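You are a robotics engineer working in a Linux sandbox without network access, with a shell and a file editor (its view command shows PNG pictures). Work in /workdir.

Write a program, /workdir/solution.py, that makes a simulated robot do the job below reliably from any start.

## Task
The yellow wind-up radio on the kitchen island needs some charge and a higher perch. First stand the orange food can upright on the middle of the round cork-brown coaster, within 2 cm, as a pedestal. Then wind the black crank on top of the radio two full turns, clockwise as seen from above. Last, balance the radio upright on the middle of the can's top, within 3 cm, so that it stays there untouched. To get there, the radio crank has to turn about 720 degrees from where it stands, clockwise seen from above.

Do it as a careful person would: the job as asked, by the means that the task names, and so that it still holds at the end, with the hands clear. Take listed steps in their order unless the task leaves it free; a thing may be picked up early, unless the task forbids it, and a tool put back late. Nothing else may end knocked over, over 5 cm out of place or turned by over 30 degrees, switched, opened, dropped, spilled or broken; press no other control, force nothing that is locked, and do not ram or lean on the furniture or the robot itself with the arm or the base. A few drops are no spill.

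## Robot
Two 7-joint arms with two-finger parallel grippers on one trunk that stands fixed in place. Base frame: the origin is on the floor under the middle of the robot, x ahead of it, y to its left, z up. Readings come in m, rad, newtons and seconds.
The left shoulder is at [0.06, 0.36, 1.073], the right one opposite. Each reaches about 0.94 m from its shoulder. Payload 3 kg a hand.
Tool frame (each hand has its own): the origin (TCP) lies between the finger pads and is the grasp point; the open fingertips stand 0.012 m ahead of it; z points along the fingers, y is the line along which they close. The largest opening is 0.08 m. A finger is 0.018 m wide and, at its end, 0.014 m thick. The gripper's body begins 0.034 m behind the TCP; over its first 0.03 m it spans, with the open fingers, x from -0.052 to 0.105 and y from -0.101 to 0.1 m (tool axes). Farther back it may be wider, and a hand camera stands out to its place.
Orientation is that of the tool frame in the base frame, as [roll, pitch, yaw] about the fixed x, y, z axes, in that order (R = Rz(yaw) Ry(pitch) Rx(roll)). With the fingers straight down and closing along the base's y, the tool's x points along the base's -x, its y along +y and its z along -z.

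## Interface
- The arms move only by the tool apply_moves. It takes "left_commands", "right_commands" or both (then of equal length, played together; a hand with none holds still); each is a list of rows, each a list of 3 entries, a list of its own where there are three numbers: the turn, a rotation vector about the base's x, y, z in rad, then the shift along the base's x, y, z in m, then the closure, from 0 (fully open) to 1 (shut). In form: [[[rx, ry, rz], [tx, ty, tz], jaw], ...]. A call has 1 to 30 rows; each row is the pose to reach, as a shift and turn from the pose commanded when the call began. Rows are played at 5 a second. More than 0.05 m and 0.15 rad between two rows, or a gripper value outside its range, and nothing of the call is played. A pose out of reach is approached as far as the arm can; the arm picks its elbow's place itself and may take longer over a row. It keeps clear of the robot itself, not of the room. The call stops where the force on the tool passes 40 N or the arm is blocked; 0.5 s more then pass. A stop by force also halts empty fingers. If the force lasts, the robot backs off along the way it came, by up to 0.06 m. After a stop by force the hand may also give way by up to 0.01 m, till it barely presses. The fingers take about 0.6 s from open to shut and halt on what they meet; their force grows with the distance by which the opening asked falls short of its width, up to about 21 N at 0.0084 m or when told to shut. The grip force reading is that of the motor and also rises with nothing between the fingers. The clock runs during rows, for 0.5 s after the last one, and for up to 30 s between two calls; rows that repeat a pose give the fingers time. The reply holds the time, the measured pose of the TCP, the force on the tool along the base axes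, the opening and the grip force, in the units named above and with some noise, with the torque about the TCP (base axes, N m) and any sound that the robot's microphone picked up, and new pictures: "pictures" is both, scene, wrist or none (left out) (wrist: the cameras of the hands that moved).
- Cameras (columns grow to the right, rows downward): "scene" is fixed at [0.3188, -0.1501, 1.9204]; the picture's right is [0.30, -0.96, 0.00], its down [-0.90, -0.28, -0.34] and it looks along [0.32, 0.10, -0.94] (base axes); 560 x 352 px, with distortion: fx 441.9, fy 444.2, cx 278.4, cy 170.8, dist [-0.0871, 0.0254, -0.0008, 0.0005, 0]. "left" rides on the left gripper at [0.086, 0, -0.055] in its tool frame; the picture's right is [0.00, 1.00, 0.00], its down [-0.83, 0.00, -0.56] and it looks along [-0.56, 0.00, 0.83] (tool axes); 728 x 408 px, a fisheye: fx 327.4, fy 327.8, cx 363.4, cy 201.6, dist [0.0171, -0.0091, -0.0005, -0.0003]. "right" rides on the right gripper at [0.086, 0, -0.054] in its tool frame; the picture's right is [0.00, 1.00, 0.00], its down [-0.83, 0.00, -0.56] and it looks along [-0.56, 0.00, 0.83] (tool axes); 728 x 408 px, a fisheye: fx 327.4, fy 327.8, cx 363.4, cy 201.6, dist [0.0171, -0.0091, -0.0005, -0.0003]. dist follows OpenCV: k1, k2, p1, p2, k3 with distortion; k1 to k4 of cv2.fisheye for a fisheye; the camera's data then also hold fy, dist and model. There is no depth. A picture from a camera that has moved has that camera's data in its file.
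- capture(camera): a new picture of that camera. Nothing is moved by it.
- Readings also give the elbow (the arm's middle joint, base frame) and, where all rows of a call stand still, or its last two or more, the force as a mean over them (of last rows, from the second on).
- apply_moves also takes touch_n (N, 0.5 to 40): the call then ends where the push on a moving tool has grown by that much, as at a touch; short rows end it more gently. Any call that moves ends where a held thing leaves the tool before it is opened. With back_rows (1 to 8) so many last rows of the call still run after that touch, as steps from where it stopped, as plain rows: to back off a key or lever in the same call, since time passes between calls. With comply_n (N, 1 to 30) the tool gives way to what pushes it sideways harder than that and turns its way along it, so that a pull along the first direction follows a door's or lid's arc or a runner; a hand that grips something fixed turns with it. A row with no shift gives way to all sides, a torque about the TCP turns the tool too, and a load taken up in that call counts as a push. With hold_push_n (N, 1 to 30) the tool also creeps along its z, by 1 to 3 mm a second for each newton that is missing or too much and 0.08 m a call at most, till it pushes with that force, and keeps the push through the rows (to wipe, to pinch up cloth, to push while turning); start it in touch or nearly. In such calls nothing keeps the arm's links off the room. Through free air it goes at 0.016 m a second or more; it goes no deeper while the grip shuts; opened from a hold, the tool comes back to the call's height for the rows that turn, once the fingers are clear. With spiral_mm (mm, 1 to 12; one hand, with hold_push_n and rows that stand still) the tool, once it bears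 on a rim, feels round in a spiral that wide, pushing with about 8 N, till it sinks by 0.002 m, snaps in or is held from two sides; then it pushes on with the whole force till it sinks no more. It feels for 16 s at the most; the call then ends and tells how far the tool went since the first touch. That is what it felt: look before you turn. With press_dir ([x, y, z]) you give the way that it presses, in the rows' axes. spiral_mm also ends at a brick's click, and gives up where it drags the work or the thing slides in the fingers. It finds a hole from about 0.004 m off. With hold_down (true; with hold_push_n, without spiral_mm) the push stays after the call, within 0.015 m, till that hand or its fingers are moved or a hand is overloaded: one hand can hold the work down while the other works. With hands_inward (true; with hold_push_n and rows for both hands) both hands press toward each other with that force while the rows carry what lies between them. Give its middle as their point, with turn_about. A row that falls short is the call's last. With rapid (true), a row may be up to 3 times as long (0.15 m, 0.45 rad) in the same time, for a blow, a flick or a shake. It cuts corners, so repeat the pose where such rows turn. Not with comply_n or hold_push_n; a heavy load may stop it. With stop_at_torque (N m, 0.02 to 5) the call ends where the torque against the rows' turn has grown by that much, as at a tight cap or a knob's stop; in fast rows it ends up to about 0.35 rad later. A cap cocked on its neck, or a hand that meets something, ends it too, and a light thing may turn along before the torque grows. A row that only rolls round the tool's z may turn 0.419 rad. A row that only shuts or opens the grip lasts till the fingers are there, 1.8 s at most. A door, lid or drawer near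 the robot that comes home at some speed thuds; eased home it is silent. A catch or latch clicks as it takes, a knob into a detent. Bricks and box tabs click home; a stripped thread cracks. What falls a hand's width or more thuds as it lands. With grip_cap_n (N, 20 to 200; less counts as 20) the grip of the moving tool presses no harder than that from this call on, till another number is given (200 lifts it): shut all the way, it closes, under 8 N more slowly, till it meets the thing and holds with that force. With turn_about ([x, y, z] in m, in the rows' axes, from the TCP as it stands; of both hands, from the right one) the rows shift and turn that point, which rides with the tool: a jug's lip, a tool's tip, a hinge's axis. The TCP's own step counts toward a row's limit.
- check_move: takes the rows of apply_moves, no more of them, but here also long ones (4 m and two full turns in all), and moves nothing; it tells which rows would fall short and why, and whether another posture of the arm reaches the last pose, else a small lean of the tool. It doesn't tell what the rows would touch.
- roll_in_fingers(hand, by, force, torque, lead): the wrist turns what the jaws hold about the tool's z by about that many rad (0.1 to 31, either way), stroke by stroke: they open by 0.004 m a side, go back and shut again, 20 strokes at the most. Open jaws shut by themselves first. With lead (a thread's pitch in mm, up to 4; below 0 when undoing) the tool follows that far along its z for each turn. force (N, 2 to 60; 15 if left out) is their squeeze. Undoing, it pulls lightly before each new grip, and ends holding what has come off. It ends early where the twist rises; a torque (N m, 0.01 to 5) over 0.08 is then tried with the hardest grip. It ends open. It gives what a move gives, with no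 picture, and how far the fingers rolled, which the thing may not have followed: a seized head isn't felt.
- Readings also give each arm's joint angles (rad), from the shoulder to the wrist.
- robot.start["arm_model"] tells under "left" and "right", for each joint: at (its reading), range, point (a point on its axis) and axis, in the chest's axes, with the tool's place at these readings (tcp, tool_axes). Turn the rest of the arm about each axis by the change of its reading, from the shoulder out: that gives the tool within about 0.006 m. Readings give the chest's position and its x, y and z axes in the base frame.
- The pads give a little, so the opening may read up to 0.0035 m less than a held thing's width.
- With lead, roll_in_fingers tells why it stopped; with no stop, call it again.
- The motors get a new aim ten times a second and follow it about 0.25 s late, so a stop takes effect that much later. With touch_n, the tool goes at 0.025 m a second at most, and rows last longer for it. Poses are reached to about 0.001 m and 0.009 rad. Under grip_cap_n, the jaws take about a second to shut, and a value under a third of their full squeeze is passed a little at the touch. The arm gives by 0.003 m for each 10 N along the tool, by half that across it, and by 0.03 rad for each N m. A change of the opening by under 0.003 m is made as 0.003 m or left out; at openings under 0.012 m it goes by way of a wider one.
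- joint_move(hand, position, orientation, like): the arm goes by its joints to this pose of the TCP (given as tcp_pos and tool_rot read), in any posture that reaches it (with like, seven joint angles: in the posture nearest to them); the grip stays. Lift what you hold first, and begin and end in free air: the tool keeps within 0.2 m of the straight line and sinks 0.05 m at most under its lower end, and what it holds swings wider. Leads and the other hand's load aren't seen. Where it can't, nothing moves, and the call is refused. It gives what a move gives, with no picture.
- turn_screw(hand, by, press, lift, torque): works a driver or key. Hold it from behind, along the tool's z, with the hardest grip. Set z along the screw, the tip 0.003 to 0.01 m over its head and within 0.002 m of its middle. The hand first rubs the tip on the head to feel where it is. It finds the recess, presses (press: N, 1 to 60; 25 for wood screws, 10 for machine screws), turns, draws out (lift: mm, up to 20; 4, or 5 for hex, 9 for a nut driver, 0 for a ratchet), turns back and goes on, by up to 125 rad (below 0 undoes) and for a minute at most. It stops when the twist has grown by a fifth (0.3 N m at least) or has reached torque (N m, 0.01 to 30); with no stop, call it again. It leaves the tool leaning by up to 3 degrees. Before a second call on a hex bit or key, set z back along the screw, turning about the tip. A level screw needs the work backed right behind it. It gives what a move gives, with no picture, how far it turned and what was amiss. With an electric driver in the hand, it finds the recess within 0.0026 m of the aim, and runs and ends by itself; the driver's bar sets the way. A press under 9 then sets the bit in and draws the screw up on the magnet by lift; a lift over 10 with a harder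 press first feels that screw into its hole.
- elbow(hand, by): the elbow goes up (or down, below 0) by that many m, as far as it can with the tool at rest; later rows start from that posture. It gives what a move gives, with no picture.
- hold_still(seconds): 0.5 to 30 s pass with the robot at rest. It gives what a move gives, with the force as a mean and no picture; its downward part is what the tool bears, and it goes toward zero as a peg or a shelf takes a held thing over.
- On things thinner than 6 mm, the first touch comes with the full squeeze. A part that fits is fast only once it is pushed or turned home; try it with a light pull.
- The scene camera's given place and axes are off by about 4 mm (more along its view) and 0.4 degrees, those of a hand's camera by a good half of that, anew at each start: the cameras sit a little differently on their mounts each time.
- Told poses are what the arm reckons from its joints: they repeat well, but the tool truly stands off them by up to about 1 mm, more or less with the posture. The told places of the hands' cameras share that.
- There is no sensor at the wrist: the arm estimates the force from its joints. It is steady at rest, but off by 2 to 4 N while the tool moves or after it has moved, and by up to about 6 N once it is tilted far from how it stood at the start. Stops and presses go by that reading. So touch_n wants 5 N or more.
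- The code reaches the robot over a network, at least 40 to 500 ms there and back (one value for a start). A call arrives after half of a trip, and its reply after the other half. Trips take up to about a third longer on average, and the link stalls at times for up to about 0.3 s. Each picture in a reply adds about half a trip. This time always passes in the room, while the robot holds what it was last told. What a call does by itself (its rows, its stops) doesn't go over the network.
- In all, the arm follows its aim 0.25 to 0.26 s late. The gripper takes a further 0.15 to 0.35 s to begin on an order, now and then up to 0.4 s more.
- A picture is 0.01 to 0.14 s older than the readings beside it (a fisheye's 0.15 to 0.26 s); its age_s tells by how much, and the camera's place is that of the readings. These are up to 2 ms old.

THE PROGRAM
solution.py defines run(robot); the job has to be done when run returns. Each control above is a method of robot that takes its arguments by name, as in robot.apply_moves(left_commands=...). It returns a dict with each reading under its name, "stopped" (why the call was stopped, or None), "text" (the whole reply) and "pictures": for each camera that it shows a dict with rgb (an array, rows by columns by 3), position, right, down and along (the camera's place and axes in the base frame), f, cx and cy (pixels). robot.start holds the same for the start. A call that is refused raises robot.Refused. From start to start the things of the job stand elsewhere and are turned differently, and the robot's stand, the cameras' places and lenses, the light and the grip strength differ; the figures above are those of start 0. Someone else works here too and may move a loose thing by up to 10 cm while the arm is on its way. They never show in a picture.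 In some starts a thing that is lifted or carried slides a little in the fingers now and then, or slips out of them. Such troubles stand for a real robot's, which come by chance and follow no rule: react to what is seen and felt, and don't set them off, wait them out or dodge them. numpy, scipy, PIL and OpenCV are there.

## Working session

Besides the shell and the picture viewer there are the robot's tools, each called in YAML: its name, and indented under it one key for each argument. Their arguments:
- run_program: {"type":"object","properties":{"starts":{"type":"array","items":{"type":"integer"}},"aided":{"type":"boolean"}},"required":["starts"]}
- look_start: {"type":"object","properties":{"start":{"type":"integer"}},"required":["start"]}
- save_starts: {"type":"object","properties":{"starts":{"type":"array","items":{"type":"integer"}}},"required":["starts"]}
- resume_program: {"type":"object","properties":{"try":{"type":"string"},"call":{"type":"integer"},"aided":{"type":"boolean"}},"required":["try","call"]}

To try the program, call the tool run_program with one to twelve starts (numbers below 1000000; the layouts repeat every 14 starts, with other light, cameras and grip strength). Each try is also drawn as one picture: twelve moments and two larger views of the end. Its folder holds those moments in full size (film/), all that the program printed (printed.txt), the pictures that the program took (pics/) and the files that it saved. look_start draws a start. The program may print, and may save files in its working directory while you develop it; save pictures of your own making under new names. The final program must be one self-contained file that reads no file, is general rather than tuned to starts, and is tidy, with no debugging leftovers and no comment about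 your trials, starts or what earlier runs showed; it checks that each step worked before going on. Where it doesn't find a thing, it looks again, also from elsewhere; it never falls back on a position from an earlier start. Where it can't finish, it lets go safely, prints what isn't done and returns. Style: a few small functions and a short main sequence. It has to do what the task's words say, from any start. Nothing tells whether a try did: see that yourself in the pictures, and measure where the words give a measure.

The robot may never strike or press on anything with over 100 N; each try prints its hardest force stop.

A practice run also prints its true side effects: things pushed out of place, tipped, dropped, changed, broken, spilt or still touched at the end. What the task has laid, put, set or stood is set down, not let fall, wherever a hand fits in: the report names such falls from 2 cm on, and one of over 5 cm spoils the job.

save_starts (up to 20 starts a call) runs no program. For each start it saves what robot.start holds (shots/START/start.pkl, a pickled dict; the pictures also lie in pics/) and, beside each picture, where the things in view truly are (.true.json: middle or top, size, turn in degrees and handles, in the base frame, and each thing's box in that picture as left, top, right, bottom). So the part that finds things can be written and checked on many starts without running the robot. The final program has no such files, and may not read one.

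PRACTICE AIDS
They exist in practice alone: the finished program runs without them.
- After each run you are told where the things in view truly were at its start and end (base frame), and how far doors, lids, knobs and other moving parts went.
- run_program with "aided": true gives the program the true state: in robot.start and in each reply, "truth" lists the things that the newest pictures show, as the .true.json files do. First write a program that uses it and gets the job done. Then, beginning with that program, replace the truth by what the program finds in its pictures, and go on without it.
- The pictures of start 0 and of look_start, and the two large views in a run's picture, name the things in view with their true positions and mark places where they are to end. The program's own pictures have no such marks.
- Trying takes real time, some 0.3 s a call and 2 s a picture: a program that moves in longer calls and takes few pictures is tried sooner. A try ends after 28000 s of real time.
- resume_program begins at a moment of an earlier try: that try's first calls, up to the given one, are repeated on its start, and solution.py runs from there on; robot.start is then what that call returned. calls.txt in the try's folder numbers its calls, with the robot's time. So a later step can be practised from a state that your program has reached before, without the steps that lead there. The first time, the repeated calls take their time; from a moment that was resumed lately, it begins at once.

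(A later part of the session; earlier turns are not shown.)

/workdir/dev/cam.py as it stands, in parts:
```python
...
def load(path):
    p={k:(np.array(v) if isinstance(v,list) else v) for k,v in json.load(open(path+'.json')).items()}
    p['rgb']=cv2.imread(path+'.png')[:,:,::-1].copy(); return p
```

View /workdir/dev/v.png

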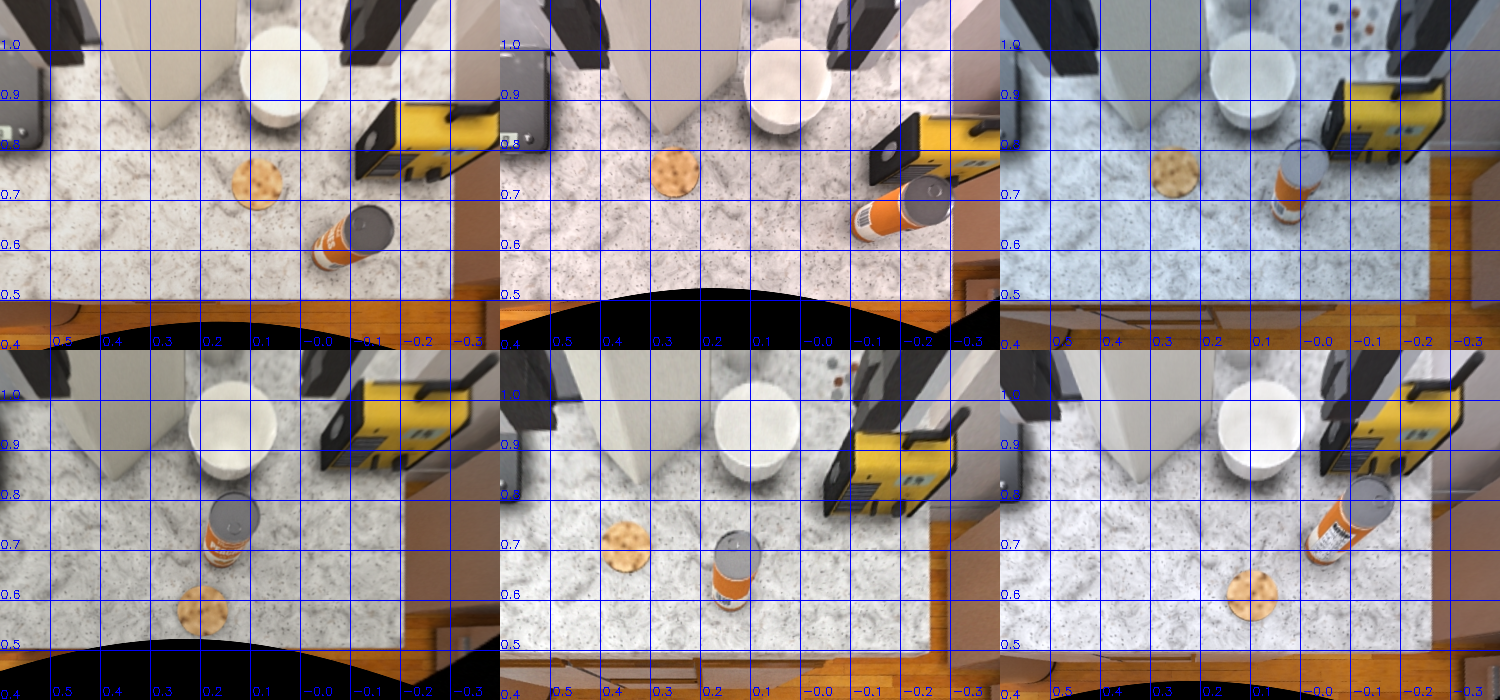

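```bash
cd /workdir; cat > dev/aided.py <<'EOF'
import numpy as np, pickle
from scipy.spatial.transform import Rotation as Rot
np.set_printoptions(precision=4, suppress=True, linewidth=160)
TABLE=0.91
SHOULDER={'left':np.array([0.06,0.36,1.073]),'right':np.array([0.06,-0.36,1.073])}
DOWN=Rot.from_rotvec([0,np.pi,0])
LOG=[]; T={}
def wrap(a): return (a+np.pi)%(2*np.pi)-np.pi
def unit(a): return np.array([np.cos(a),np.sin(a),0.0])
def up(h): return np.array([0,0,h])
def at(p,z): return np.array([p[0],p[1],z])
def aim(heading,tilt=0.0): return Rot.from_euler('yz',[-tilt,heading])*DOWN
def note(r,tag):
    for t in r.get('truth',[]): T[t['name']]=t
    if r.get('pictures'): LOG.append((tag,{k:v for k,v in r.items() if k!='text'}))
class Hand:
    def __init__(s,robot,side):
        s.robot,s.side,s.reading=robot,side,robot.start; s.jaw=0.0; s.heading=0.0; s.tilt=0.0
    def get(s,k): return np.array(s.reading[s.side+'_'+k])
    @property
    def pos(s): return s.get('tcp_pos')
    @property
    def rot(s): return Rot.from_euler('xyz',s.get('tool_rot'))
    def bearing(s,p): d=p-SHOULDER[s.side]; return np.arctan2(d[1],d[0])
    def stretch(s,p,heading=0,tilt=0):
        z=aim(heading,tilt).apply([0,0,1]); d=p-0.2065*z-SHOULDER[s.side]; a=d@z
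        return np.hypot(a,np.linalg.norm(d-a*z)-0.088)
    def lean(s,p):
        for t in np.radians(np.arange(0,55,5)):
            if s.stretch(p,s.bearing(p),t)<0.695: return t
    def play(s,poses,tag='',**kw):
        for i in range(0,len(poses),30):
            p0,r0=s.pos,s.rot
            rows=[[list((aim(h,t)*r0.inv()).as_rotvec()),list(p-p0),s.jaw] for p,h,t in poses[i:i+30]]
            s.reading=s.robot.apply_moves(**{s.side+'_commands':rows},**kw); note(s.reading,tag)
            _,s.heading,s.tilt=poses[i:i+30][-1]
            if s.reading['stopped']: print('STOP',tag,s.reading['stopped']); break
        if tag: s.show(tag, poses[-1][0])
        return s.reading['stopped']
    def move(s,p,heading=None,tilt=None,step=0.03,tag='',**kw):
        a=np.r_[s.pos,s.heading,s.tilt]; b=np.r_[p,s.heading if heading is None else heading,s.tilt if tilt is None else tilt]
        n=int(max(1,np.ceil(np.linalg.norm((b-a)[:3])/step),np.ceil(np.linalg.norm((b-a)[3:])/0.11)))
        return s.play([(q[:3],q[3],q[4]) for q in np.linspace(a,b,n+1)[1:]],tag,**kw)
    def grip(s,w,tag='',**kw):
        s.jaw=float(np.clip(1-w/0.08,0,1))
        s.reading=s.robot.apply_moves(**{s.side+'_commands':[[[0,0,0],[0,0,0],s.jaw]]*2},**kw); note(s.reading,tag)
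        if tag: s.show(tag)
    def look(s,tag='look'):
        s.reading=s.robot.apply_moves(**{s.side+'_commands':[[[0,0,0],[0,0,0],s.jaw]]},pictures='wrist'); note(s.reading,tag); s.show(tag)
    def show(s,tag,goal=None):
        tt={t['name']:t for t in s.reading.get('truth',[])} if s.reading.get('pictures') else {}
        ex=''
        for n,k in (('peaches can','can'),('coaster','co'),('crank weather radio','ra')):
            if n in tt: ex+=f" {k}{tt[n]['centre']},{tt[n]['yaw']},{tt[n]['tilt']}"
        if 'radio crank' in tt: ex+=f" cr{tt['radio crank']['now']}"
        e='' if goal is None else ' err%.1f'%(1e3*np.linalg.norm(goal-s.pos))
        print(f"{s.reading['time_s']} {s.side[0]} {tag}",s.pos.round(3),e,'F',s.get('contact_force'),'w',s.get('grip_width'),ex)
    def park(s):
        s.move(at(s.pos,max(s.pos[2],1.2)))
        s.move(np.array([0.42,SHOULDER[s.side][1]*1.15,1.27]),0,0,step=0.04)
def can(): return np.array(T['peaches can']['centre'])
def coaster(): return np.array(T['coaster']['centre'])
def radio(): return np.array(T['radio crank']['pivot']),np.radians(T['crank weather radio']['yaw']),np.array(T['radio crank']['handles'][0]),np.radians(T['radio crank']['now'])

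def stand_can(hands):
    h=min(hands,key=lambda h:max(h.stretch(at(can(),1.02)),h.stretch(at(coaster(),1.02))))
    [o.park() for o in hands if o is not h]
    for k in range(3):
        c=can(); g=at(c,0.998); tilt=h.lean(g+up(0.05)); hd=h.bearing(g)
        h.move(g+up(0.08),hd,h.lean(g+up(0.08))); h.look('can hover')
        if np.linalg.norm(can()-c)<0.005: break
    tilt=h.lean(g+up(0.03))
    h.move(g+up(0.045),hd,tilt)
    h.move(g,step=0.005,touch_n=10,tag='can down'); h.grip(0,'can grip',pictures='wrist')
    h.move(h.pos+up(0.03),step=0.01); h.look('can lifted')
    co=coaster()
    h.move(at(co,h.pos[2]),h.bearing(co),step=0.02,tag='carry'); h.look('over coaster')
    h.move(at(coaster(),h.pos[2])-at(can()-h.pos,0))
    h.move(h.pos-up(0.04),step=0.004,touch_n=7,tag='set',pictures='wrist')
    h.grip(0.08,'open'); h.move(h.pos+up(0.08),tilt=h.lean(h.pos+up(0.08))); h.look('can stood')
    return h
def stage(R,placer):
    piv,yaw,knob,_=radio(); c=can()
    best=None
    for x in np.arange(0.6,0.9,0.01):
        for y in np.arange(piv[1],0.2,0.01):
            p=np.array([x,y,1.0])
            if R.stretch(at(p,1.04)+0.048*unit(R.bearing(p)))>0.70 or placer.stretch(at(p,1.03))>0.70: continue
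            path=np.linspace(piv,p,12)[:,None,:2]+np.linspace(-0.06,0.06,5)[None,:,None]*np.array([0,1])
            if np.linalg.norm(path-c[:2],axis=-1).min()<0.125: continue
            cost=np.linalg.norm(p-piv)
            if best is None or cost<best[0]: best=(cost,p)
    return best[1]
def wind(R,placer):
    for k in range(4):
        piv,yaw,knob,_=radio(); g=at(knob,1.036); hv=g+up(0.08)-0.04*unit(R.bearing(g))
        R.move(hv,R.bearing(g),R.lean(hv)); R.look('radio hover')
        if np.linalg.norm(radio()[2]-knob)>0.005: continue
        spot=stage(R,placer); print('spot',spot)
        if np.linalg.norm((spot-piv)[:2])<0.025: break
        R.grip(0.05); R.move(g+up(0.035),tilt=R.lean(g+up(0.035))); R.move(g,step=0.005,touch_n=10,tag='knob down'); R.grip(0,'knob grip',pictures='wrist')
        d=at(spot-piv,0); p0=R.pos
        for f in (1/3,2/3,1): R.move(p0+d*f,step=0.012,tag='drag',pictures='wrist')
        R.grip(0.08); R.move(R.pos+up(0.06)); R.look('dragged')
    for k in range(5):
        piv,yaw,knob,now=radio(); left=np.radians(724)-now
        if left<np.radians(5): break
        by=min(left,np.radians(250)); h0=R.bearing(piv)+0.8+by/2
        g=at(knob,1.036)
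        R.move(g+up(0.06),h0,0); R.look('stroke hover'); R.grip(0.05)
        piv,yaw,knob,now=radio(); g=at(knob,1.036)
        R.move(g+up(0.025)); R.move(g,step=0.005,touch_n=10,tag='knob down'); R.grip(0,'knob grip')
        p0=R.pos; c=at(piv,p0[2])
        R.play([(c+Rot.from_rotvec(up(-a)).apply(p0-c),h0-a,0) for a in np.linspace(0,by,int(by/0.12)+2)[1:]],'stroke')
        R.grip(0.08); R.move(R.pos+up(0.06)); R.look('after stroke')
def perch(h):
    for k in range(3):
        piv,yaw,knob,_=radio(); g=at(piv,0.993)
        hd=yaw
        if h.side=='right': hd=yaw+np.pi
        h.move(at(h.pos,max(h.pos[2],1.12)))
        h.move(g+up(0.11),hd,0,tag='hover'); h.look('radio grasp hover')
        if np.linalg.norm(radio()[0]-piv)<0.005: break
    h.move(g+up(0.06)); h.move(g,step=0.005,touch_n=10,tag='radio down'); h.grip(0,'radio grip',pictures='wrist')
    h.move(h.pos+up(0.14),step=0.015,tag='lift'); h.look('radio lifted')
    c=can()
    h.move(at(c,h.pos[2]),hd-wrap(yaw+np.pi/2),step=0.02,tag='carry',pictures='both'); h.look('over can')
    h.move(h.pos-up(0.045),step=0.004,touch_n=8,tag='set',pictures='wrist')
    h.grip(0.08,'open'); h.move(h.pos+up(0.08),step=0.015,tag='leave'); h.look('perched')
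def run(robot):
    note(robot.start,'start')
    L,R=Hand(robot,'left'),Hand(robot,'right')
    try:
        h=stand_can([L,R])
        placer=R if R.stretch(at(can(),1.14))<0.70 else L
        if h is L: L.park()
        wind(R,placer)
        if placer is L: R.park()
        perch(placer); placer.park(); placer.look('end')
    finally:
        pickle.dump(LOG,open('log.pkl','wb'))
EOF
cp dev/aided.py solution.py
```

```text
(no output)
```

run_program:
  starts: [5]
  aided: true

```text
start 5: the program ran to its end; ended at 171 s after 86 calls; force stops 0; side effects: none; picture: runs/004_start5/film.png
truly, at the start (base frame, m): peaches can middle [0.697, 0.159, 0.965], turned -89.0 degrees; coaster middle [0.575, 0.196, 0.913], turned 65.0 degrees; radio crank middle [0.887, -0.156, 1.021], turned to -0.0 degrees (shut 0.0, open 360.0); crank weather radio middle [0.887, -0.122, 0.958], turned -90.0 degrees; radio band dial middle [0.843, -0.164, 0.94], turned to 0.0 degrees (shut 0.0, open 120.0); radio switch middle [0.843, -0.116, 0.943], turned to -0.0 degrees (shut 0.0, open 30.0); cereal bowl middle [0.88, 0.15, 0.941], turned 180.0 degrees; white paper bag middle [0.94, 0.34, 0.999]
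truly, at the end (base frame, m): peaches can middle [0.575, 0.197, 0.971], turned -89.0 degrees; coaster middle [0.575, 0.196, 0.913], turned 65.0 degrees; radio crank middle [0.686, -0.092, 1.021], turned to 721.2 degrees (shut 0.0, open 360.0); crank weather radio middle [0.702, -0.063, 0.958], turned -118.0 degrees
truly, parts that move: radio crank turns from 0 (shut) to 360 (open) degrees: -0 at the start, -13 to 721.9 on the way, 721.2 at the end; radio band dial turns from 0 (shut) to 120 (open) degrees: 0 at the start, 0 to 0 on the way, 0 at the end; radio switch turns from 0 (shut) to 30 (open) degrees: -0 at the start, -0 to -0 on the way, -0 at the end; coin bank lid turns from 0 (shut) to 90 (open) degrees: -0 at the start, -0 to -0 on the way, -0 at the end
,0 co[0.575, 0.196, 0.913],65.0,0 ra[0.703, -0.064, 0.958],-113.0,0 cr473.3
120.3 r knob down [ 0.669 -0.03   1.036]  err0.7 F [ 1.2 -1.4 -0.7] w 0.0499 
121.7 r knob grip [ 0.669 -0.03   1.036]  F [ 2.8 -1.7 -0.7] w 0.0174 
130.2 r stroke [ 0.68  -0.109  1.036]  err0.3 F [ 2.7  0.  -0.5] w 0.0174 
134.0 r after stroke [ 0.679 -0.109  1.096]  F [-0.2 -0.8 -0.4] w 0.08  can[0.575, 0.197, 0.971],-89.0,0 co[0.575, 0.196, 0.913],65.0,0 ra[0.702, -0.064, 0.958],-116.0,0 cr721.0
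144.6 l hover [ 0.699 -0.065  1.103]  err2.1 F [ 0.5 -0.4 -1.6] w 0.08 
145.6 l radio grasp hover [ 0.699 -0.065  1.103]  F [ 1.1  0.  -1. ] w 0.08  can[0.575, 0.197, 0.971],-89.0,0 co[0.575, 0.196, 0.913],65.0,0 ra[0.702, -0.064, 0.958],-116.0,0 cr721.0
150.0 l radio down [ 0.701 -0.067  0.997]  err4.2 F [0.  0.6 7.6] w 0.08 
151.9 l radio grip [ 0.701 -0.066  0.997]  F [-0.6  0.9  8.5] w 0.07  can[0.575, 0.197, 0.971],-89.0,0 co[0.575, 0.196, 0.913],65.0,0 ra[0.702, -0.064, 0.958],-116.0,0 cr721.9
STOP lift stopped in row 5 (left hand): the held thing left the tool; the commanded pose is now the measured one
153.5 l lift [ 0.701 -0.066  1.06 ]  err77.3 F [-0.1  1.5 -1.4] w 0.0218 
154.2 l radio lifted [ 0.701 -0.066  1.06 ]  F [ 0.6  1.2 -1.8] w 0.0  can[0.575, 0.197, 0.971],-89.0,0 co[0.575, 0.196, 0.913],65.0,0 ra[0.702, -0.063, 0.958],-118.0,0 cr721.2
157.9 l carry [0.575 0.197 1.06 ]  err0.6 F [ 1.4  0.3 -1.4] w 0.0  can[0.575, 0.197, 0.971],-89.0,0 co[0.575, 0.196, 0.913],65.0,0 ra[0.702, -0.063, 0.958],-118.0,0 cr721.2
158.8 l over can [0.575 0.197 1.06 ]  F [ 1.4  0.4 -1.4] w 0.0  can[0.575, 0.197, 0.971],-89.0,0 co[0.575, 0.196, 0.913],65.0,0 ra[0.702, -0.063, 0.958],-118.0,0 cr721.2
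STOP set stopped in row 8 (left hand): the force on the tool changed by as much as was asked; the commanded pose now lies on the row's line, as far along as the tool got
161.1 l set [0.575 0.197 1.038]  err23.5 F [ 1.6  0.9 -0.6] w 0.0  can[0.575, 0.197, 0.971],-89.0,0 co[0.575, 0.196, 0.913],65.0,0 ra[0.702, -0.063, 0.958],-118.0,0 cr721.2
162.8 l open [0.575 0.197 1.038]  F [ 1.3  0.9 -0.8] w 0.08 
164.6 l leave [0.575 0.197 1.118]  err0.5 F [ 0.1  0.5 -0.9] w 0.08 
165.3 l perched [0.575 0.197 1.118]  F [ 0.   0.6 -0.8] w 0.08  can[0.575, 0.197, 0.971],-89.0,0 co[0.575, 0.196, 0.913],65.0,0 ra[0.702, -0.063, 0.958],-118.0,0 cr721.2
171.2 l end [0.42  0.414 1.27 ]  F [-0.1  0.2 -0.6] w 0.08  can[0.575, 0.197, 0.971],-89.0,0 co[0.575, 0.196, 0.913],65.0,0 ra[0.702, -0.063, 0.958],-118.0,0 cr721.2
```

```bash
cd /workdir; head -48 runs/004_start5/printed.txt | sed -e 's/co\[[^]]*\],[-0-9.]*,0//' -e 's/; the commanded.*//' | cut -c1-190; ls runs/004_start5
```

```text
6.3 l can hover [0.697 0.159 1.078]  F [ 0.2 -0.2  0.2] w 0.08  can[0.697, 0.159, 0.965],-89.0,0  ra[0.887, -0.122, 0.958],-90.0,0 cr-0.0
9.9 l can down [0.697 0.159 0.998]  err0.5 F [0.1 0.2 0.1] w 0.08 
11.6 l can grip [0.696 0.159 0.998]  F [ 1.2  0.6 -0.1] w 0.0734  can[0.697, 0.159, 0.965],-89.0,0  ra[0.887, -0.122, 0.958],-90.0,0 cr-0.0
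13.8 l can lifted [0.697 0.159 1.028]  F [ 0.6  0.5 -5.3] w 0.0734  can[0.697, 0.159, 0.995],-88.0,0  ra[0.887, -0.122, 0.958],-90.0,0 cr-0.0
15.8 l carry [0.575 0.196 1.027]  err0.9 F [ 0.8 -0.2 -5.8] w 0.0734 
16.6 l over coaster [0.575 0.195 1.027]  F [ 0.6 -0.1 -5.7] w 0.0734  can[0.575, 0.195, 0.994],-88.0,0  ra[0.887, -0.122, 0.958],-90.0,0 cr-0.0
STOP set stopped in row 9 (left hand): the force on the tool changed by as much as was asked
19.9 l set [0.575 0.197 1.004]  err16.2 F [ 0.3  2.6 -2.2] w 0.0734  can[0.575, 0.197, 0.971],-89.0,0  ra[0.887, -0.122, 0.958],-90.0,0 cr-0.0
21.1 l open [0.575 0.197 1.004]  F [0.1 2.5 0.8] w 0.08 
23.1 l can stood [0.575 0.197 1.084]  F [ 0.4 -0.1 -1.3] w 0.08  can[0.575, 0.197, 0.971],-89.0,0  ra[0.887, -0.122, 0.958],-90.0,0 cr-0.0
31.5 r radio hover [ 0.848 -0.181  1.116]  F [ 1.1 -2.4 -1.7] w 0.08  can[0.575, 0.197, 0.971],-89.0,0  ra[0.887, -0.122, 0.958],-90.0,0 cr-0.0
spot [ 0.7   -0.064  1.   ]
36.4 r knob down [ 0.888 -0.172  1.036]  err0.8 F [ 1.1 -0.4 -0.2] w 0.05 
37.9 r knob grip [ 0.888 -0.172  1.036]  F [ 1.4 -0.3 -0.3] w 0.0174  can[0.575, 0.197, 0.971],-89.0,0  ra[0.887, -0.122, 0.958],-90.0,0 cr-0.0
39.8 r drag [ 0.825 -0.152  1.035]  err0.6 F [-0.2 -1.8  1.2] w 0.0174  can[0.575, 0.197, 0.971],-89.0,0  ra[0.824, -0.102, 0.958],-84.0,0 cr6.8
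42.4 r drag [ 0.764 -0.133  1.035]  err0.8 F [-0.2  0.5 -2.6] w 0.0174  can[0.575, 0.197, 0.971],-89.0,0  ra[0.763, -0.083, 0.958],-82.0,0 cr7.8
44.2 r drag [ 0.701 -0.112  1.036]  err0.7 F [ 2.   0.  -2.1] w 0.0174  can[0.575, 0.197, 0.971],-89.0,0  ra[0.702, -0.063, 0.959],-104.0,0 cr-13.0
48.8 r dragged [ 0.701 -0.112  1.096]  F [ 0.9  1.1 -0.5] w 0.08  can[0.575, 0.197, 0.971],-89.0,0  ra[0.702, -0.062, 0.958],-104.0,0 cr-13.0
51.3 r radio hover [ 0.664 -0.127  1.116]  F [ 0.3 -1.6 -0.1] w 0.08  can[0.575, 0.197, 0.971],-89.0,0  ra[0.702, -0.062, 0.958],-104.0,0 cr-13.0
spot [ 0.7   -0.064  1.   ]
58.4 r stroke hover [ 0.701 -0.112  1.096]  F [ 0.8 -0.1  0. ] w 0.08  can[0.575, 0.197, 0.971],-89.0,0  ra[0.702, -0.062, 0.958],-104.0,0 cr-13.0
62.6 r knob down [ 0.701 -0.112  1.035]  err1.1 F [-0.2 -1.6  1. ] w 0.05 
64.2 r knob grip [ 0.701 -0.112  1.035]  F [-0.7 -1.7  1.3] w 0.0174 
73.5 r stroke [ 0.745 -0.048  1.035]  err0.9 F [ 0.9 -1.6 -1.1] w 0.0174 
78.0 r after stroke [ 0.745 -0.048  1.096]  F [ 0.8 -1.1 -2.5] w 0.08  can[0.575, 0.197, 0.971],-89.0,0  ra[0.702, -0.065, 0.958],-110.0,0 cr228.6
88.0 r stroke hover [ 0.746 -0.049  1.096]  F [ 0.2 -1.1 -0.5] w 0.08  can[0.575, 0.197, 0.971],-89.0,0  ra[0.702, -0.065, 0.958],-110.0,0 cr228.6
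92.4 r knob down [ 0.746 -0.049  1.036]  err0.1 F [ 0.3 -3.  -0.9] w 0.05 
93.8 r knob grip [ 0.746 -0.049  1.036]  F [ 0.2 -2.9 -1. ] w 0.0174 
102.4 r stroke [ 0.669 -0.03   1.036]  err0.4 F [-1.8 -3.  -1.7] w 0.0174 
106.0 r after stroke [ 0.669 -0.031  1.096]  F [ 1.6 -1.9 -0.3] w 0.0799  can[0.575, 0.197, 0.971],-89.0,0  ra[0.703, -0.064, 0.958],-113.0,0 cr473.3
116.0 r stroke hover [ 0.669 -0.03   1.096]  F [ 0.9 -1.8  0. ] w 0.0799  can[0.575, 0.197, 0.971],-89.0,0  ra[0.703, -0.064, 0.958],-113.0,0 cr473.3
120.3 r knob down [ 0.669 -0.03   1.036]  err0.7 F [ 1.2 -1.4 -0.7] w 0.0499 
121.7 r knob grip [ 0.669 -0.03   1.036]  F [ 2.8 -1.7 -0.7] w 0.0174 
130.2 r stroke [ 0.68  -0.109  1.036]  err0.3 F [ 2.7  0.  -0.5] w 0.0174 
134.0 r after stroke [ 0.679 -0.109  1.096]  F [-0.2 -0.8 -0.4] w 0.08  can[0.575, 0.197, 0.971],-89.0,0  ra[0.702, -0.064, 0.958],-116.0,0 cr721.0
144.6 l hover [ 0.699 -0.065  1.103]  err2.1 F [ 0.5 -0.4 -1.6] w 0.08 
145.6 l radio grasp hover [ 0.699 -0.065  1.103]  F [ 1.1  0.  -1. ] w 0.08  can[0.575, 0.197, 0.971],-89.0,0  ra[0.702, -0.064, 0.958],-116.0,0 cr721.0
150.0 l radio down [ 0.701 -0.067  0.997]  err4.2 F [0.  0.6 7.6] w 0.08 
151.9 l radio grip [ 0.701 -0.066  0.997]  F [-0.6  0.9  8.5] w 0.07  can[0.575, 0.197, 0.971],-89.0,0  ra[0.702, -0.064, 0.958],-116.0,0 cr721.9
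STOP lift stopped in row 5 (left hand): the held thing left the tool
153.5 l lift [ 0.701 -0.066  1.06 ]  err77.3 F [-0.1  1.5 -1.4] w 0.0218 
154.2 l radio lifted [ 0.701 -0.066  1.06 ]  F [ 0.6  1.2 -1.8] w 0.0  can[0.575, 0.197, 0.971],-89.0,0  ra[0.702, -0.063, 0.958],-118.0,0 cr721.2
157.9 l carry [0.575 0.197 1.06 ]  err0.6 F [ 1.4  0.3 -1.4] w 0.0  can[0.575, 0.197, 0.971],-89.0,0  ra[0.702, -0.063, 0.958],-118.0,0 cr721.2
158.8 l over can [0.575 0.197 1.06 ]  F [ 1.4  0.4 -1.4] w 0.0  can[0.575, 0.197, 0.971],-89.0,0  ra[0.702, -0.063, 0.958],-118.0,0 cr721.2
STOP set stopped in row 8 (left hand): the force on the tool changed by as much as was asked
161.1 l set [0.575 0.197 1.038]  err23.5 F [ 1.6  0.9 -0.6] w 0.0  can[0.575, 0.197, 0.971],-89.0,0  ra[0.702, -0.063, 0.958],-118.0,0 cr721.2
162.8 l open [0.575 0.197 1.038]  F [ 1.3  0.9 -0.8] w 0.08 
164.6 l leave [0.575 0.197 1.118]  err0.5 F [ 0.1  0.5 -0.9] w 0.08 
calls.txt
film
film.png
log.pkl
pics
printed.txt
solution.py
```

View /workdir/runs/004_start5/film.png

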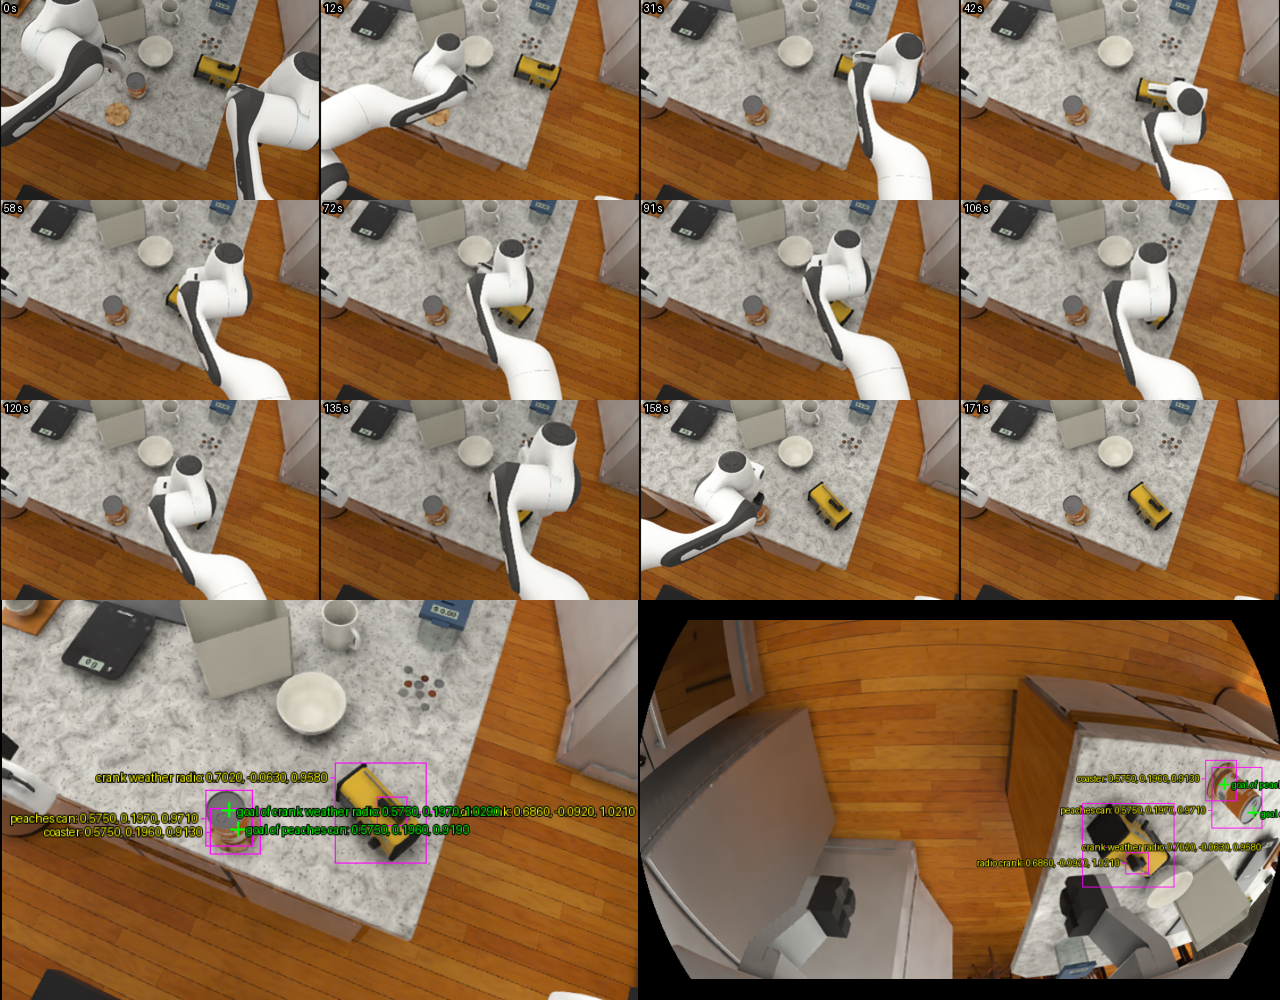

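```bash
cd /workdir; cat > dev/sheet.py <<'EOF'
import sys,pickle,cv2,numpy as np
L=pickle.load(open(sys.argv[1]+'/log.pkl','rb')); tags=sys.argv[2].split(','); sc=float(sys.argv[3]) if len(sys.argv)>3 else 0.7
ims=[]
for i,(tag,r) in enumerate(L):
    if tag in tags or str(i) in tags:
        for c,p in r['pictures'].items():
            if c=='scene': continue
            im=cv2.resize(p['rgb'][:,:,::-1],None,fx=sc,fy=sc,interpolation=cv2.INTER_AREA); cv2.putText(im,f'{i} {tag}',(5,18),0,.6,(0,255,0),2); ims.append(im)
n=3 if sc<=0.75 else 2
while len(ims)%n: ims.append(ims[0]*0)
cv2.imwrite('dev/v.png',np.vstack([np.hstack(ims[j:j+n]) for j in range(0,len(ims),n)]))
EOF
python3 dev/sheet.py runs/004_start5 "can hover,can grip,over coaster,can stood,radio hover,knob grip,radio grasp hover,radio grip,radio lifted" 0.7; tail -22 runs/004_start5/calls.txt
```

```text
65 132.0 s apply_moves
66 133.2 s apply_moves
67 134.0 s apply_moves
68 135.4 s apply_moves
69 138.6 s apply_moves
70 139.3 s apply_moves
71 144.6 s apply_moves
72 145.6 s apply_moves
73 146.6 s apply_moves
74 150.0 s apply_moves
75 151.9 s apply_moves
76 153.5 s apply_moves
77 154.2 s apply_moves
78 157.9 s apply_moves
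79 158.8 s apply_moves
80 161.1 s apply_moves
81 162.8 s apply_moves
82 164.6 s apply_moves
83 165.3 s apply_moves
84 166.6 s apply_moves
85 170.4 s apply_moves
86 171.2 s apply_moves
```

View /workdir/dev/v.png

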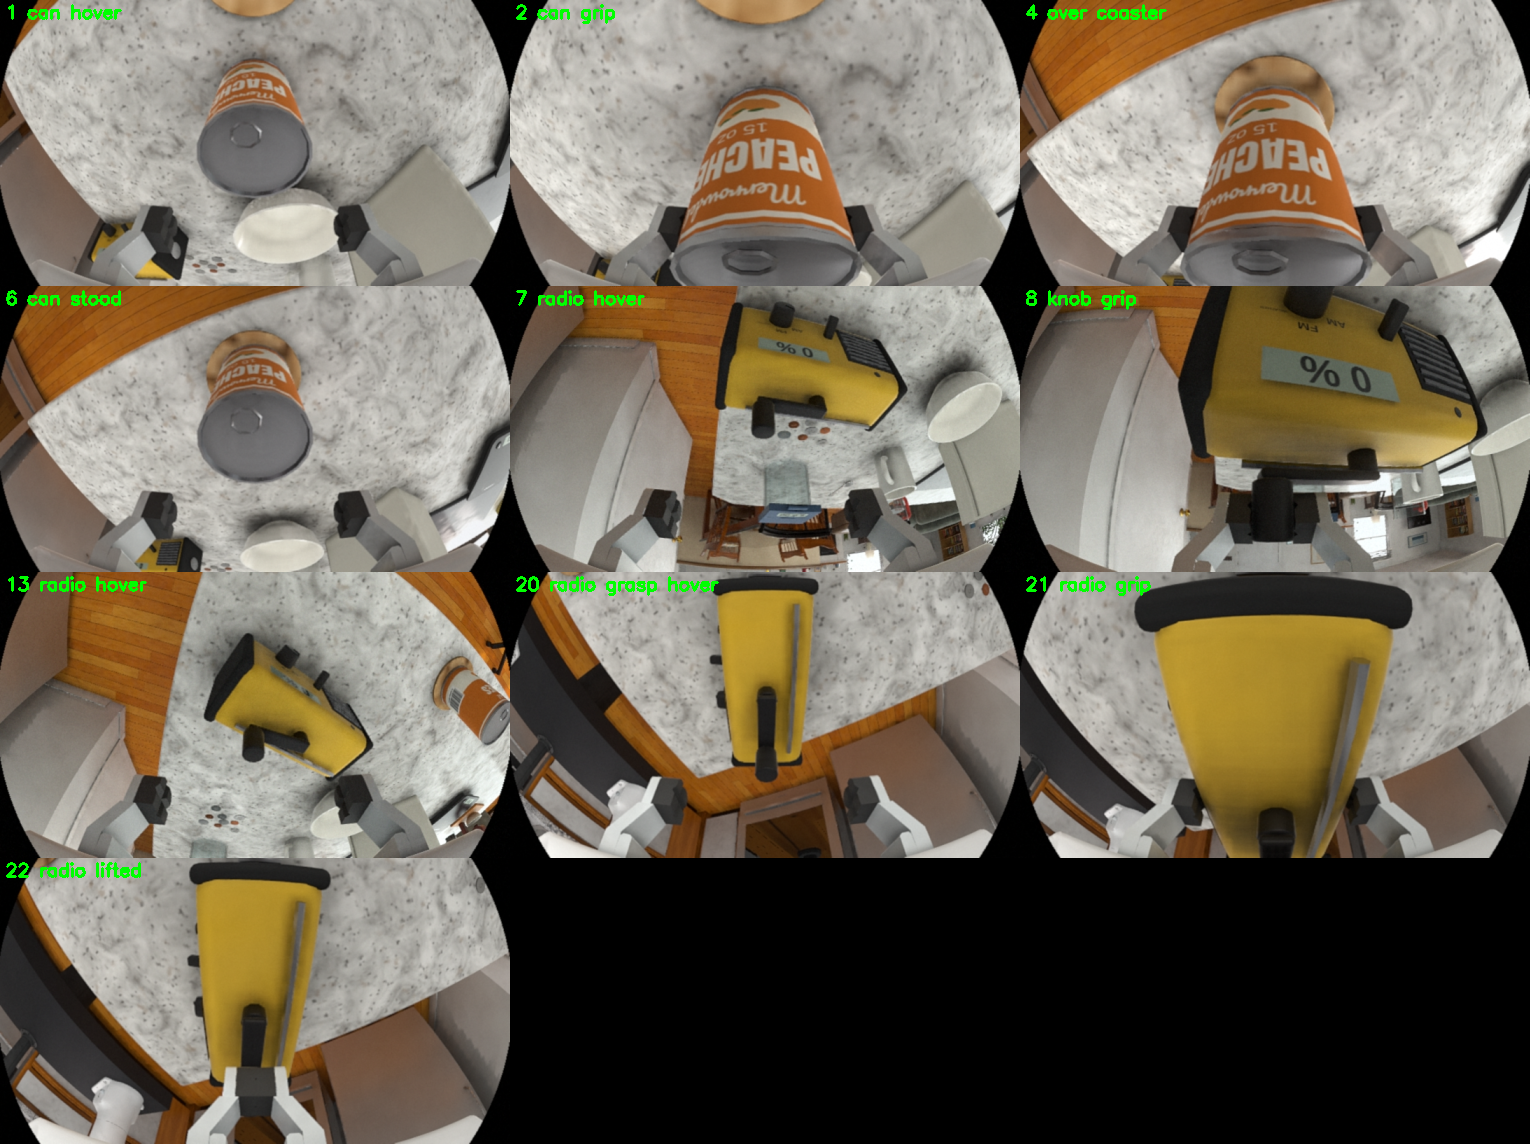

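```bash
cd /workdir; cat > dev/e2.py <<'EOF'

def run(robot):
    note(robot.start,'start')
    L=Hand(robot,'left'); L.jaw=1.0; L.heading=np.radians(-116)
    print(L.get('grip_force'))
    for k in range(14):
        if L.move(L.pos+up(0.006 if k<8 else 0.015),tag='lift',pictures='wrist'): break
        print(L.get('grip_force'),L.get('ft_torque'))
    print(L.reading['text'][:600])
EOF
cat dev/aided.py dev/e2.py > solution.py
```

```text
(no output)
```

resume_program:
  try: "004_start5"
  call: 75
  aided: true

```text
start 5: the program ran to its end; ended at 155 s after 4 calls; force stops 0; side effects: radio crank is still touched; radio is still touched; picture: runs/005_start5/film.png
truly, at the start (base frame, m): peaches can middle [0.697, 0.159, 0.965], turned -89.0 degrees; coaster middle [0.575, 0.196, 0.913], turned 65.0 degrees; radio crank middle [0.887, -0.156, 1.021], turned to -0.0 degrees (shut 0.0, open 360.0); crank weather radio middle [0.887, -0.122, 0.958], turned -90.0 degrees; radio band dial middle [0.843, -0.164, 0.94], turned to 0.0 degrees (shut 0.0, open 120.0); radio switch middle [0.843, -0.116, 0.943], turned to -0.0 degrees (shut 0.0, open 30.0); cereal bowl middle [0.88, 0.15, 0.941], turned 180.0 degrees; white paper bag middle [0.94, 0.34, 0.999]
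truly, at the end (base frame, m): peaches can middle [0.575, 0.197, 0.971], turned -89.0 degrees; coaster middle [0.575, 0.196, 0.913], turned 65.0 degrees; radio crank middle [0.683, -0.091, 1.021], turned to 718.7 degrees (shut 0.0, open 360.0); crank weather radio middle [0.696, -0.06, 0.959], turned -116.0 degrees; radio switch middle [0.66, -0.035, 0.944], turned to 0.0 degrees (shut 0.0, open 30.0); radio band dial middle [0.638, -0.078, 0.941], turned to 0.0 degrees (shut 0.0, open 120.0); cereal bowl middle [0.88, 0.15, 0.941], turned 180.0 degrees; island right drawer middle [0.736, 0.061, 0.744], slid to 0.0 (shut 0.0, open 0.39); nickel coin middle [0.998, -0.081, 0.911], turned -92.0 degrees; quarter coin middle [1.016, -0.023, 0.911], turned -179.0 degrees; nickel coin middle [1.026, -0.06, 0.911], turned 162.0 degrees; penny coin middle [1.039, -0.086, 0.911], turned -160.0 degrees; penny coin middle [1.043, -0.026, 0.911], turned 147.0 degrees; quarter coin middle [1.05, -0.05, 0.911], turned 128.0 degrees; quarter coin middle [1.071, -0.093, 0.911], turned -126.0 degrees; penny coin middle [1.072, -0.058, 0.911], turned 94.0 degrees
truly, parts that move: radio crank turns from 0 (shut) to 360 (open) degrees: -0 at the start, -13 to 721.9 on the way, 718.7 at the end; radio band dial turns from 0 (shut) to 120 (open) degrees: 0 at the start, 0 to 0 on the way, 0 at the end; radio switch turns from 0 (shut) to 30 (open) degrees: -0 at the start, -0 to -0 on the way, 0 at the end; coin bank lid turns from 0 (shut) to 90 (open) degrees: -0 at the start, -0 to -0 on the way, -0 at the end; island right drawer slides from 0 (shut) to 390 (open) mm: 0 at the start, 0 to 0 on the way, 0 at the end
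31.5
152.7 l lift [ 0.701 -0.067  0.997]  err5.9 F [ 1.2 -1.  -1.5] w 0.07  can[0.575, 0.197, 0.971],-89.0,0 co[0.575, 0.196, 0.913],65.0,0 ra[0.703, -0.064, 0.958],-116.0,0 cr721.9
31.7 [-0.38  0.11 -0.06]
153.6 l lift [ 0.701 -0.067  1.001]  err2.5 F [ 0.2  1.3 -9.2] w 0.07  can[0.575, 0.197, 0.971],-89.0,0 co[0.575, 0.196, 0.913],65.0,0 ra[0.702, -0.063, 0.962],-116.0,2 cr721.9
32.6 [-0.06 -0.13 -0.03]
154.5 l lift [ 0.701 -0.066  1.009]  err2.5 F [ 0.6  0.9 -7.5] w 0.07  can[0.575, 0.197, 0.971],-89.0,0 co[0.575, 0.196, 0.913],65.0,0 ra[0.702, -0.064, 0.97],-116.0,1 cr721.9
32.3 [-0.06 -0.01 -0.04]
STOP lift stopped in row 1 (left hand): the held thing left the tool; the commanded pose is now the measured one
155.3 l lift [ 0.701 -0.066  1.017]  err1.7 F [ 1.1  1.5 -1.3] w 0.0391  can[0.575, 0.197, 0.971],-89.0,0 co[0.575, 0.196, 0.913],65.0,0 ra[0.699, -0.061, 0.958],-116.0,0 cr719.1
time_s: 155.3
left_tcp_pos: [0.7009, -0.066, 1.0169]
left_tool_rot: [-3.14, 0.0, 1.117]
left_contact_force: [1.1, 1.5, -1.3]
left_ft_torque: [-0.13, 0.08, -0.04]
left_grip_width: 0.0391
left_grip_force: 0.1
left_joint angles: [0.529, 0.834, 0.105, 0.953, -0.079, 1.36, -1.408]
left_elbow: [0.3051, 0.2071, 1.2251]
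right_tcp_pos: [0.4202, -0.4138, 1.27]
right_tool_rot: [3.142, 0.003, -3.142]
right_contact_force: [0.3, -1.0, -0.2]
right_ft_torque: [0.21, -0.05, 0.19]
right_grip_width: 0.08
right_grip_force: 0.1
right_joint angles: [0.52, -0.675, -0.44, 2.114, -0.271, 1.648, 0.147]
right_elbow: [-0
```

```bash
cd /workdir; cat > dev/e2.py <<'EOF'

def run(robot):
    note(robot.start,'start')
    L=Hand(robot,'left'); L.heading=np.radians(-116)
    piv,yaw,knob,_=radio()
    for hd,offs in ((yaw,(0,0.005,0.01,0.015)),(yaw+np.pi,(0,0.005,-0.005))):
        L.move(at(piv,1.1),hd)
        for o in offs:
            g=at(piv,0.98)-o*unit(yaw)
            L.move(at(g,1.02)); L.move(g,step=0.003,touch_n=7); print(hd,o,L.pos[2],L.get('contact_force'))
            L.move(at(g,1.02))
        L.move(at(piv,1.1))
    L.move(at(piv,1.12),yaw+np.pi/2); L.move(at(piv,1.10)-0.06*unit(yaw+np.pi/2)); L.look()
    pickle.dump(LOG,open('log.pkl','wb'))
EOF
cat dev/aided.py dev/e2.py | sed "s/print('STOP',tag,s.reading\['stopped'\]); //" > solution.py
```

```text
(no output)
```

resume_program:
  try: "004_start5"
  call: 72
  aided: true

```text
start 5: the program crashed; ended at 173 s after 16 calls; force stops 0; side effects: none; picture: runs/006_start5/film.png
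truly, at the start (base frame, m): peaches can middle [0.697, 0.159, 0.965], turned -89.0 degrees; coaster middle [0.575, 0.196, 0.913], turned 65.0 degrees; radio crank middle [0.887, -0.156, 1.021], turned to -0.0 degrees (shut 0.0, open 360.0); crank weather radio middle [0.887, -0.122, 0.958], turned -90.0 degrees; radio band dial middle [0.843, -0.164, 0.94], turned to 0.0 degrees (shut 0.0, open 120.0); radio switch middle [0.843, -0.116, 0.943], turned to -0.0 degrees (shut 0.0, open 30.0); cereal bowl middle [0.88, 0.15, 0.941], turned 180.0 degrees; white paper bag middle [0.94, 0.34, 0.999]
truly, at the end (base frame, m): peaches can middle [0.575, 0.197, 0.971], turned -89.0 degrees; coaster middle [0.575, 0.196, 0.913], turned 65.0 degrees; radio crank middle [0.686, -0.094, 1.021], turned to 721.6 degrees (shut 0.0, open 360.0); crank weather radio middle [0.702, -0.064, 0.958], turned -116.0 degrees; radio switch middle [0.665, -0.04, 0.943], turned to -0.0 degrees (shut 0.0, open 30.0); radio band dial middle [0.644, -0.083, 0.94], turned to 0.0 degrees (shut 0.0, open 120.0); cereal bowl middle [0.88, 0.15, 0.941], turned 180.0 degrees; nickel coin middle [0.998, -0.081, 0.911], turned -92.0 degrees; quarter coin middle [1.016, -0.023, 0.911], turned -179.0 degrees; nickel coin middle [1.026, -0.06, 0.911], turned 162.0 degrees; island right drawer middle [0.736, 0.061, 0.744], slid to 0.0 (shut 0.0, open 0.39); penny coin middle [1.039, -0.086, 0.911], turned -160.0 degrees; penny coin middle [1.043, -0.026, 0.911], turned 147.0 degrees; quarter coin middle [1.05, -0.05, 0.911], turned 128.0 degrees; quarter coin middle [1.071, -0.093, 0.911], turned -126.0 degrees; penny coin middle [1.072, -0.058, 0.911], turned 94.0 degrees
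truly, parts that move: radio crank turns from 0 (shut) to 360 (open) degrees: -0 at the start, -13 to 721.6 on the way, 721.6 at the end; radio band dial turns from 0 (shut) to 120 (open) degrees: 0 at the start, 0 to 0 on the way, 0 at the end; radio switch turns from 0 (shut) to 30 (open) degrees: -0 at the start, -0 to -0 on the way, -0 at the end; coin bank lid turns from 0 (shut) to 90 (open) degrees: -0 at the start, -0 to -0 on the way, -0 at the end; island right drawer slides from 0 (shut) to 390 (open) mm: 0 at the start, 0 to 0 on the way, 0 at the end
-2.0245819323134224 0 0.9974 [0.7 0.9 2.7]
-2.0245819323134224 0.005 0.9976 [1.6 1.8 0.8]
-2.0245819323134224 0.01 0.9976 [1.6 1.2 1.3]
-2.0245819323134224 0.015 0.9825 [0.7 0.1 3.1]
Traceback (most recent call last):
  File "solution.py", line 151, in run
    L.move(at(g,1.02)); L.move(g,step=0.003,touch_n=7); print(hd,o,L.pos[2],L.get('contact_force'))
    ~~~~~~^^^^^^^^^^^^
  File "solution.py", line 43, in move
    return s.play([(q[:3],q[3],q[4]) for q in np.linspace(a,b,n+1)[1:]],tag,**kw)
           ~~~~~~^^^^^^^^^^^^^^^^^^^^^^^^^^^^^^^^^^^^^^^^^^^^^^^^^^^^^^^^^^^^^^^^
  File "solution.py", line 35, in play
    s.reading=s.robot.apply_moves(**{s.side+'_commands':rows},**kw); note(s.reading,tag)
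              ~~~~~~~~~~~~~~~~~~~^^^^^^^^^^^^^^^^^^^^^^^^^^^^^^^^^^
Refused: row 1 steps farther than a row can; nothing moved
```

```bash
cd /workdir; cat > dev/e2.py <<'EOF'

def run(robot):
    note(robot.start,'start')
    L=Hand(robot,'left'); L.heading=np.radians(-116)
    piv,yaw,knob,_=radio()
    L.move(at(piv,1.1),yaw+np.pi-0.3); print(L.reading['text'][:520])
    L.move(at(piv,1.1),yaw+np.pi); print(L.reading['text'][:520])
    L.move(at(piv,1.1),yaw+np.pi); print(L.reading['text'][:520])
EOF
cat dev/aided.py dev/e2.py | sed "s/print('STOP',tag,s.reading\['stopped'\]); //" > solution.py
```

```text
(no output)
```

resume_program:
  try: "004_start5"
  call: 72
  aided: true

```text
start 5: the program crashed; ended at 147 s after 2 calls; force stops 0; side effects: none; picture: runs/007_start5/film.png
truly, at the start (base frame, m): peaches can middle [0.697, 0.159, 0.965], turned -89.0 degrees; coaster middle [0.575, 0.196, 0.913], turned 65.0 degrees; radio crank middle [0.887, -0.156, 1.021], turned to -0.0 degrees (shut 0.0, open 360.0); crank weather radio middle [0.887, -0.122, 0.958], turned -90.0 degrees; radio band dial middle [0.843, -0.164, 0.94], turned to 0.0 degrees (shut 0.0, open 120.0); radio switch middle [0.843, -0.116, 0.943], turned to -0.0 degrees (shut 0.0, open 30.0); cereal bowl middle [0.88, 0.15, 0.941], turned 180.0 degrees; white paper bag middle [0.94, 0.34, 0.999]
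truly, at the end (base frame, m): peaches can middle [0.575, 0.197, 0.971], turned -89.0 degrees; coaster middle [0.575, 0.196, 0.913], turned 65.0 degrees; radio crank middle [0.687, -0.094, 1.021], turned to 721.0 degrees (shut 0.0, open 360.0); crank weather radio middle [0.702, -0.064, 0.958], turned -116.0 degrees; radio switch middle [0.665, -0.04, 0.943], turned to -0.0 degrees (shut 0.0, open 30.0); radio band dial middle [0.644, -0.083, 0.94], turned to 0.0 degrees (shut 0.0, open 120.0); cereal bowl middle [0.88, 0.15, 0.941], turned 180.0 degrees; nickel coin middle [0.998, -0.081, 0.911], turned -92.0 degrees; quarter coin middle [1.016, -0.023, 0.911], turned -179.0 degrees; nickel coin middle [1.026, -0.06, 0.911], turned 162.0 degrees; island right drawer middle [0.736, 0.061, 0.744], slid to 0.0 (shut 0.0, open 0.39); penny coin middle [1.039, -0.086, 0.911], turned -160.0 degrees; penny coin middle [1.043, -0.026, 0.911], turned 147.0 degrees; quarter coin middle [1.05, -0.05, 0.911], turned 128.0 degrees; quarter coin middle [1.071, -0.093, 0.911], turned -126.0 degrees; penny coin middle [1.072, -0.058, 0.911], turned 94.0 degrees
truly, parts that move: radio crank turns from 0 (shut) to 360 (open) degrees: -0 at the start, -0 to 721 on the way, 721 at the end; radio band dial turns from 0 (shut) to 120 (open) degrees: 0 at the start, 0 to 0 on the way, 0 at the end; radio switch turns from 0 (shut) to 30 (open) degrees: -0 at the start, -0 to -0 on the way, -0 at the end; island right drawer slides from 0 (shut) to 390 (open) mm: 0 at the start, 0 to 0 on the way, 0 at the end
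time_s: 146.4
left_tcp_pos: [0.699, -0.0652, 1.1034]
left_tool_rot: [3.14, 0.0, 1.114]
left_contact_force: [0.9, 0.0, -1.1]
left_ft_torque: [-0.06, -0.09, 0.06]
left_grip_width: 0.08
left_grip_force: 0.0
left_joint angles: [0.517, 0.995, 0.253, 0.45, -0.213, 1.705, -1.4]
left_elbow: [0.3181, 0.1901, 1.178]
left hand out of reach, approached as far as the arm can: row 1 (row 1: the arm is stretched; short by 0.002 m and 0.105 rad)
right_tcp_pos: [0.4203, -0.4138, 1.27]
right_tool_rot: [3.142, 0.003, -3.142]
right_co
Traceback (most recent call last):
  File "solution.py", line 148, in run
    L.move(at(piv,1.1),yaw+np.pi); print(L.reading['text'][:520])
    ~~~~~~^^^^^^^^^^^^^^^^^^^^^^^
  File "solution.py", line 43, in move
    return s.play([(q[:3],q[3],q[4]) for q in np.linspace(a,b,n+1)[1:]],tag,**kw)
           ~~~~~~^^^^^^^^^^^^^^^^^^^^^^^^^^^^^^^^^^^^^^^^^^^^^^^^^^^^^^^^^^^^^^^^
  File "solution.py", line 35, in play
    s.reading=s.robot.apply_moves(**{s.side+'_commands':rows},**kw); note(s.reading,tag)
              ~~~~~~~~~~~~~~~~~~~^^^^^^^^^^^^^^^^^^^^^^^^^^^^^^^^^^
Refused: row 1 steps farther than a row can; nothing moved
```

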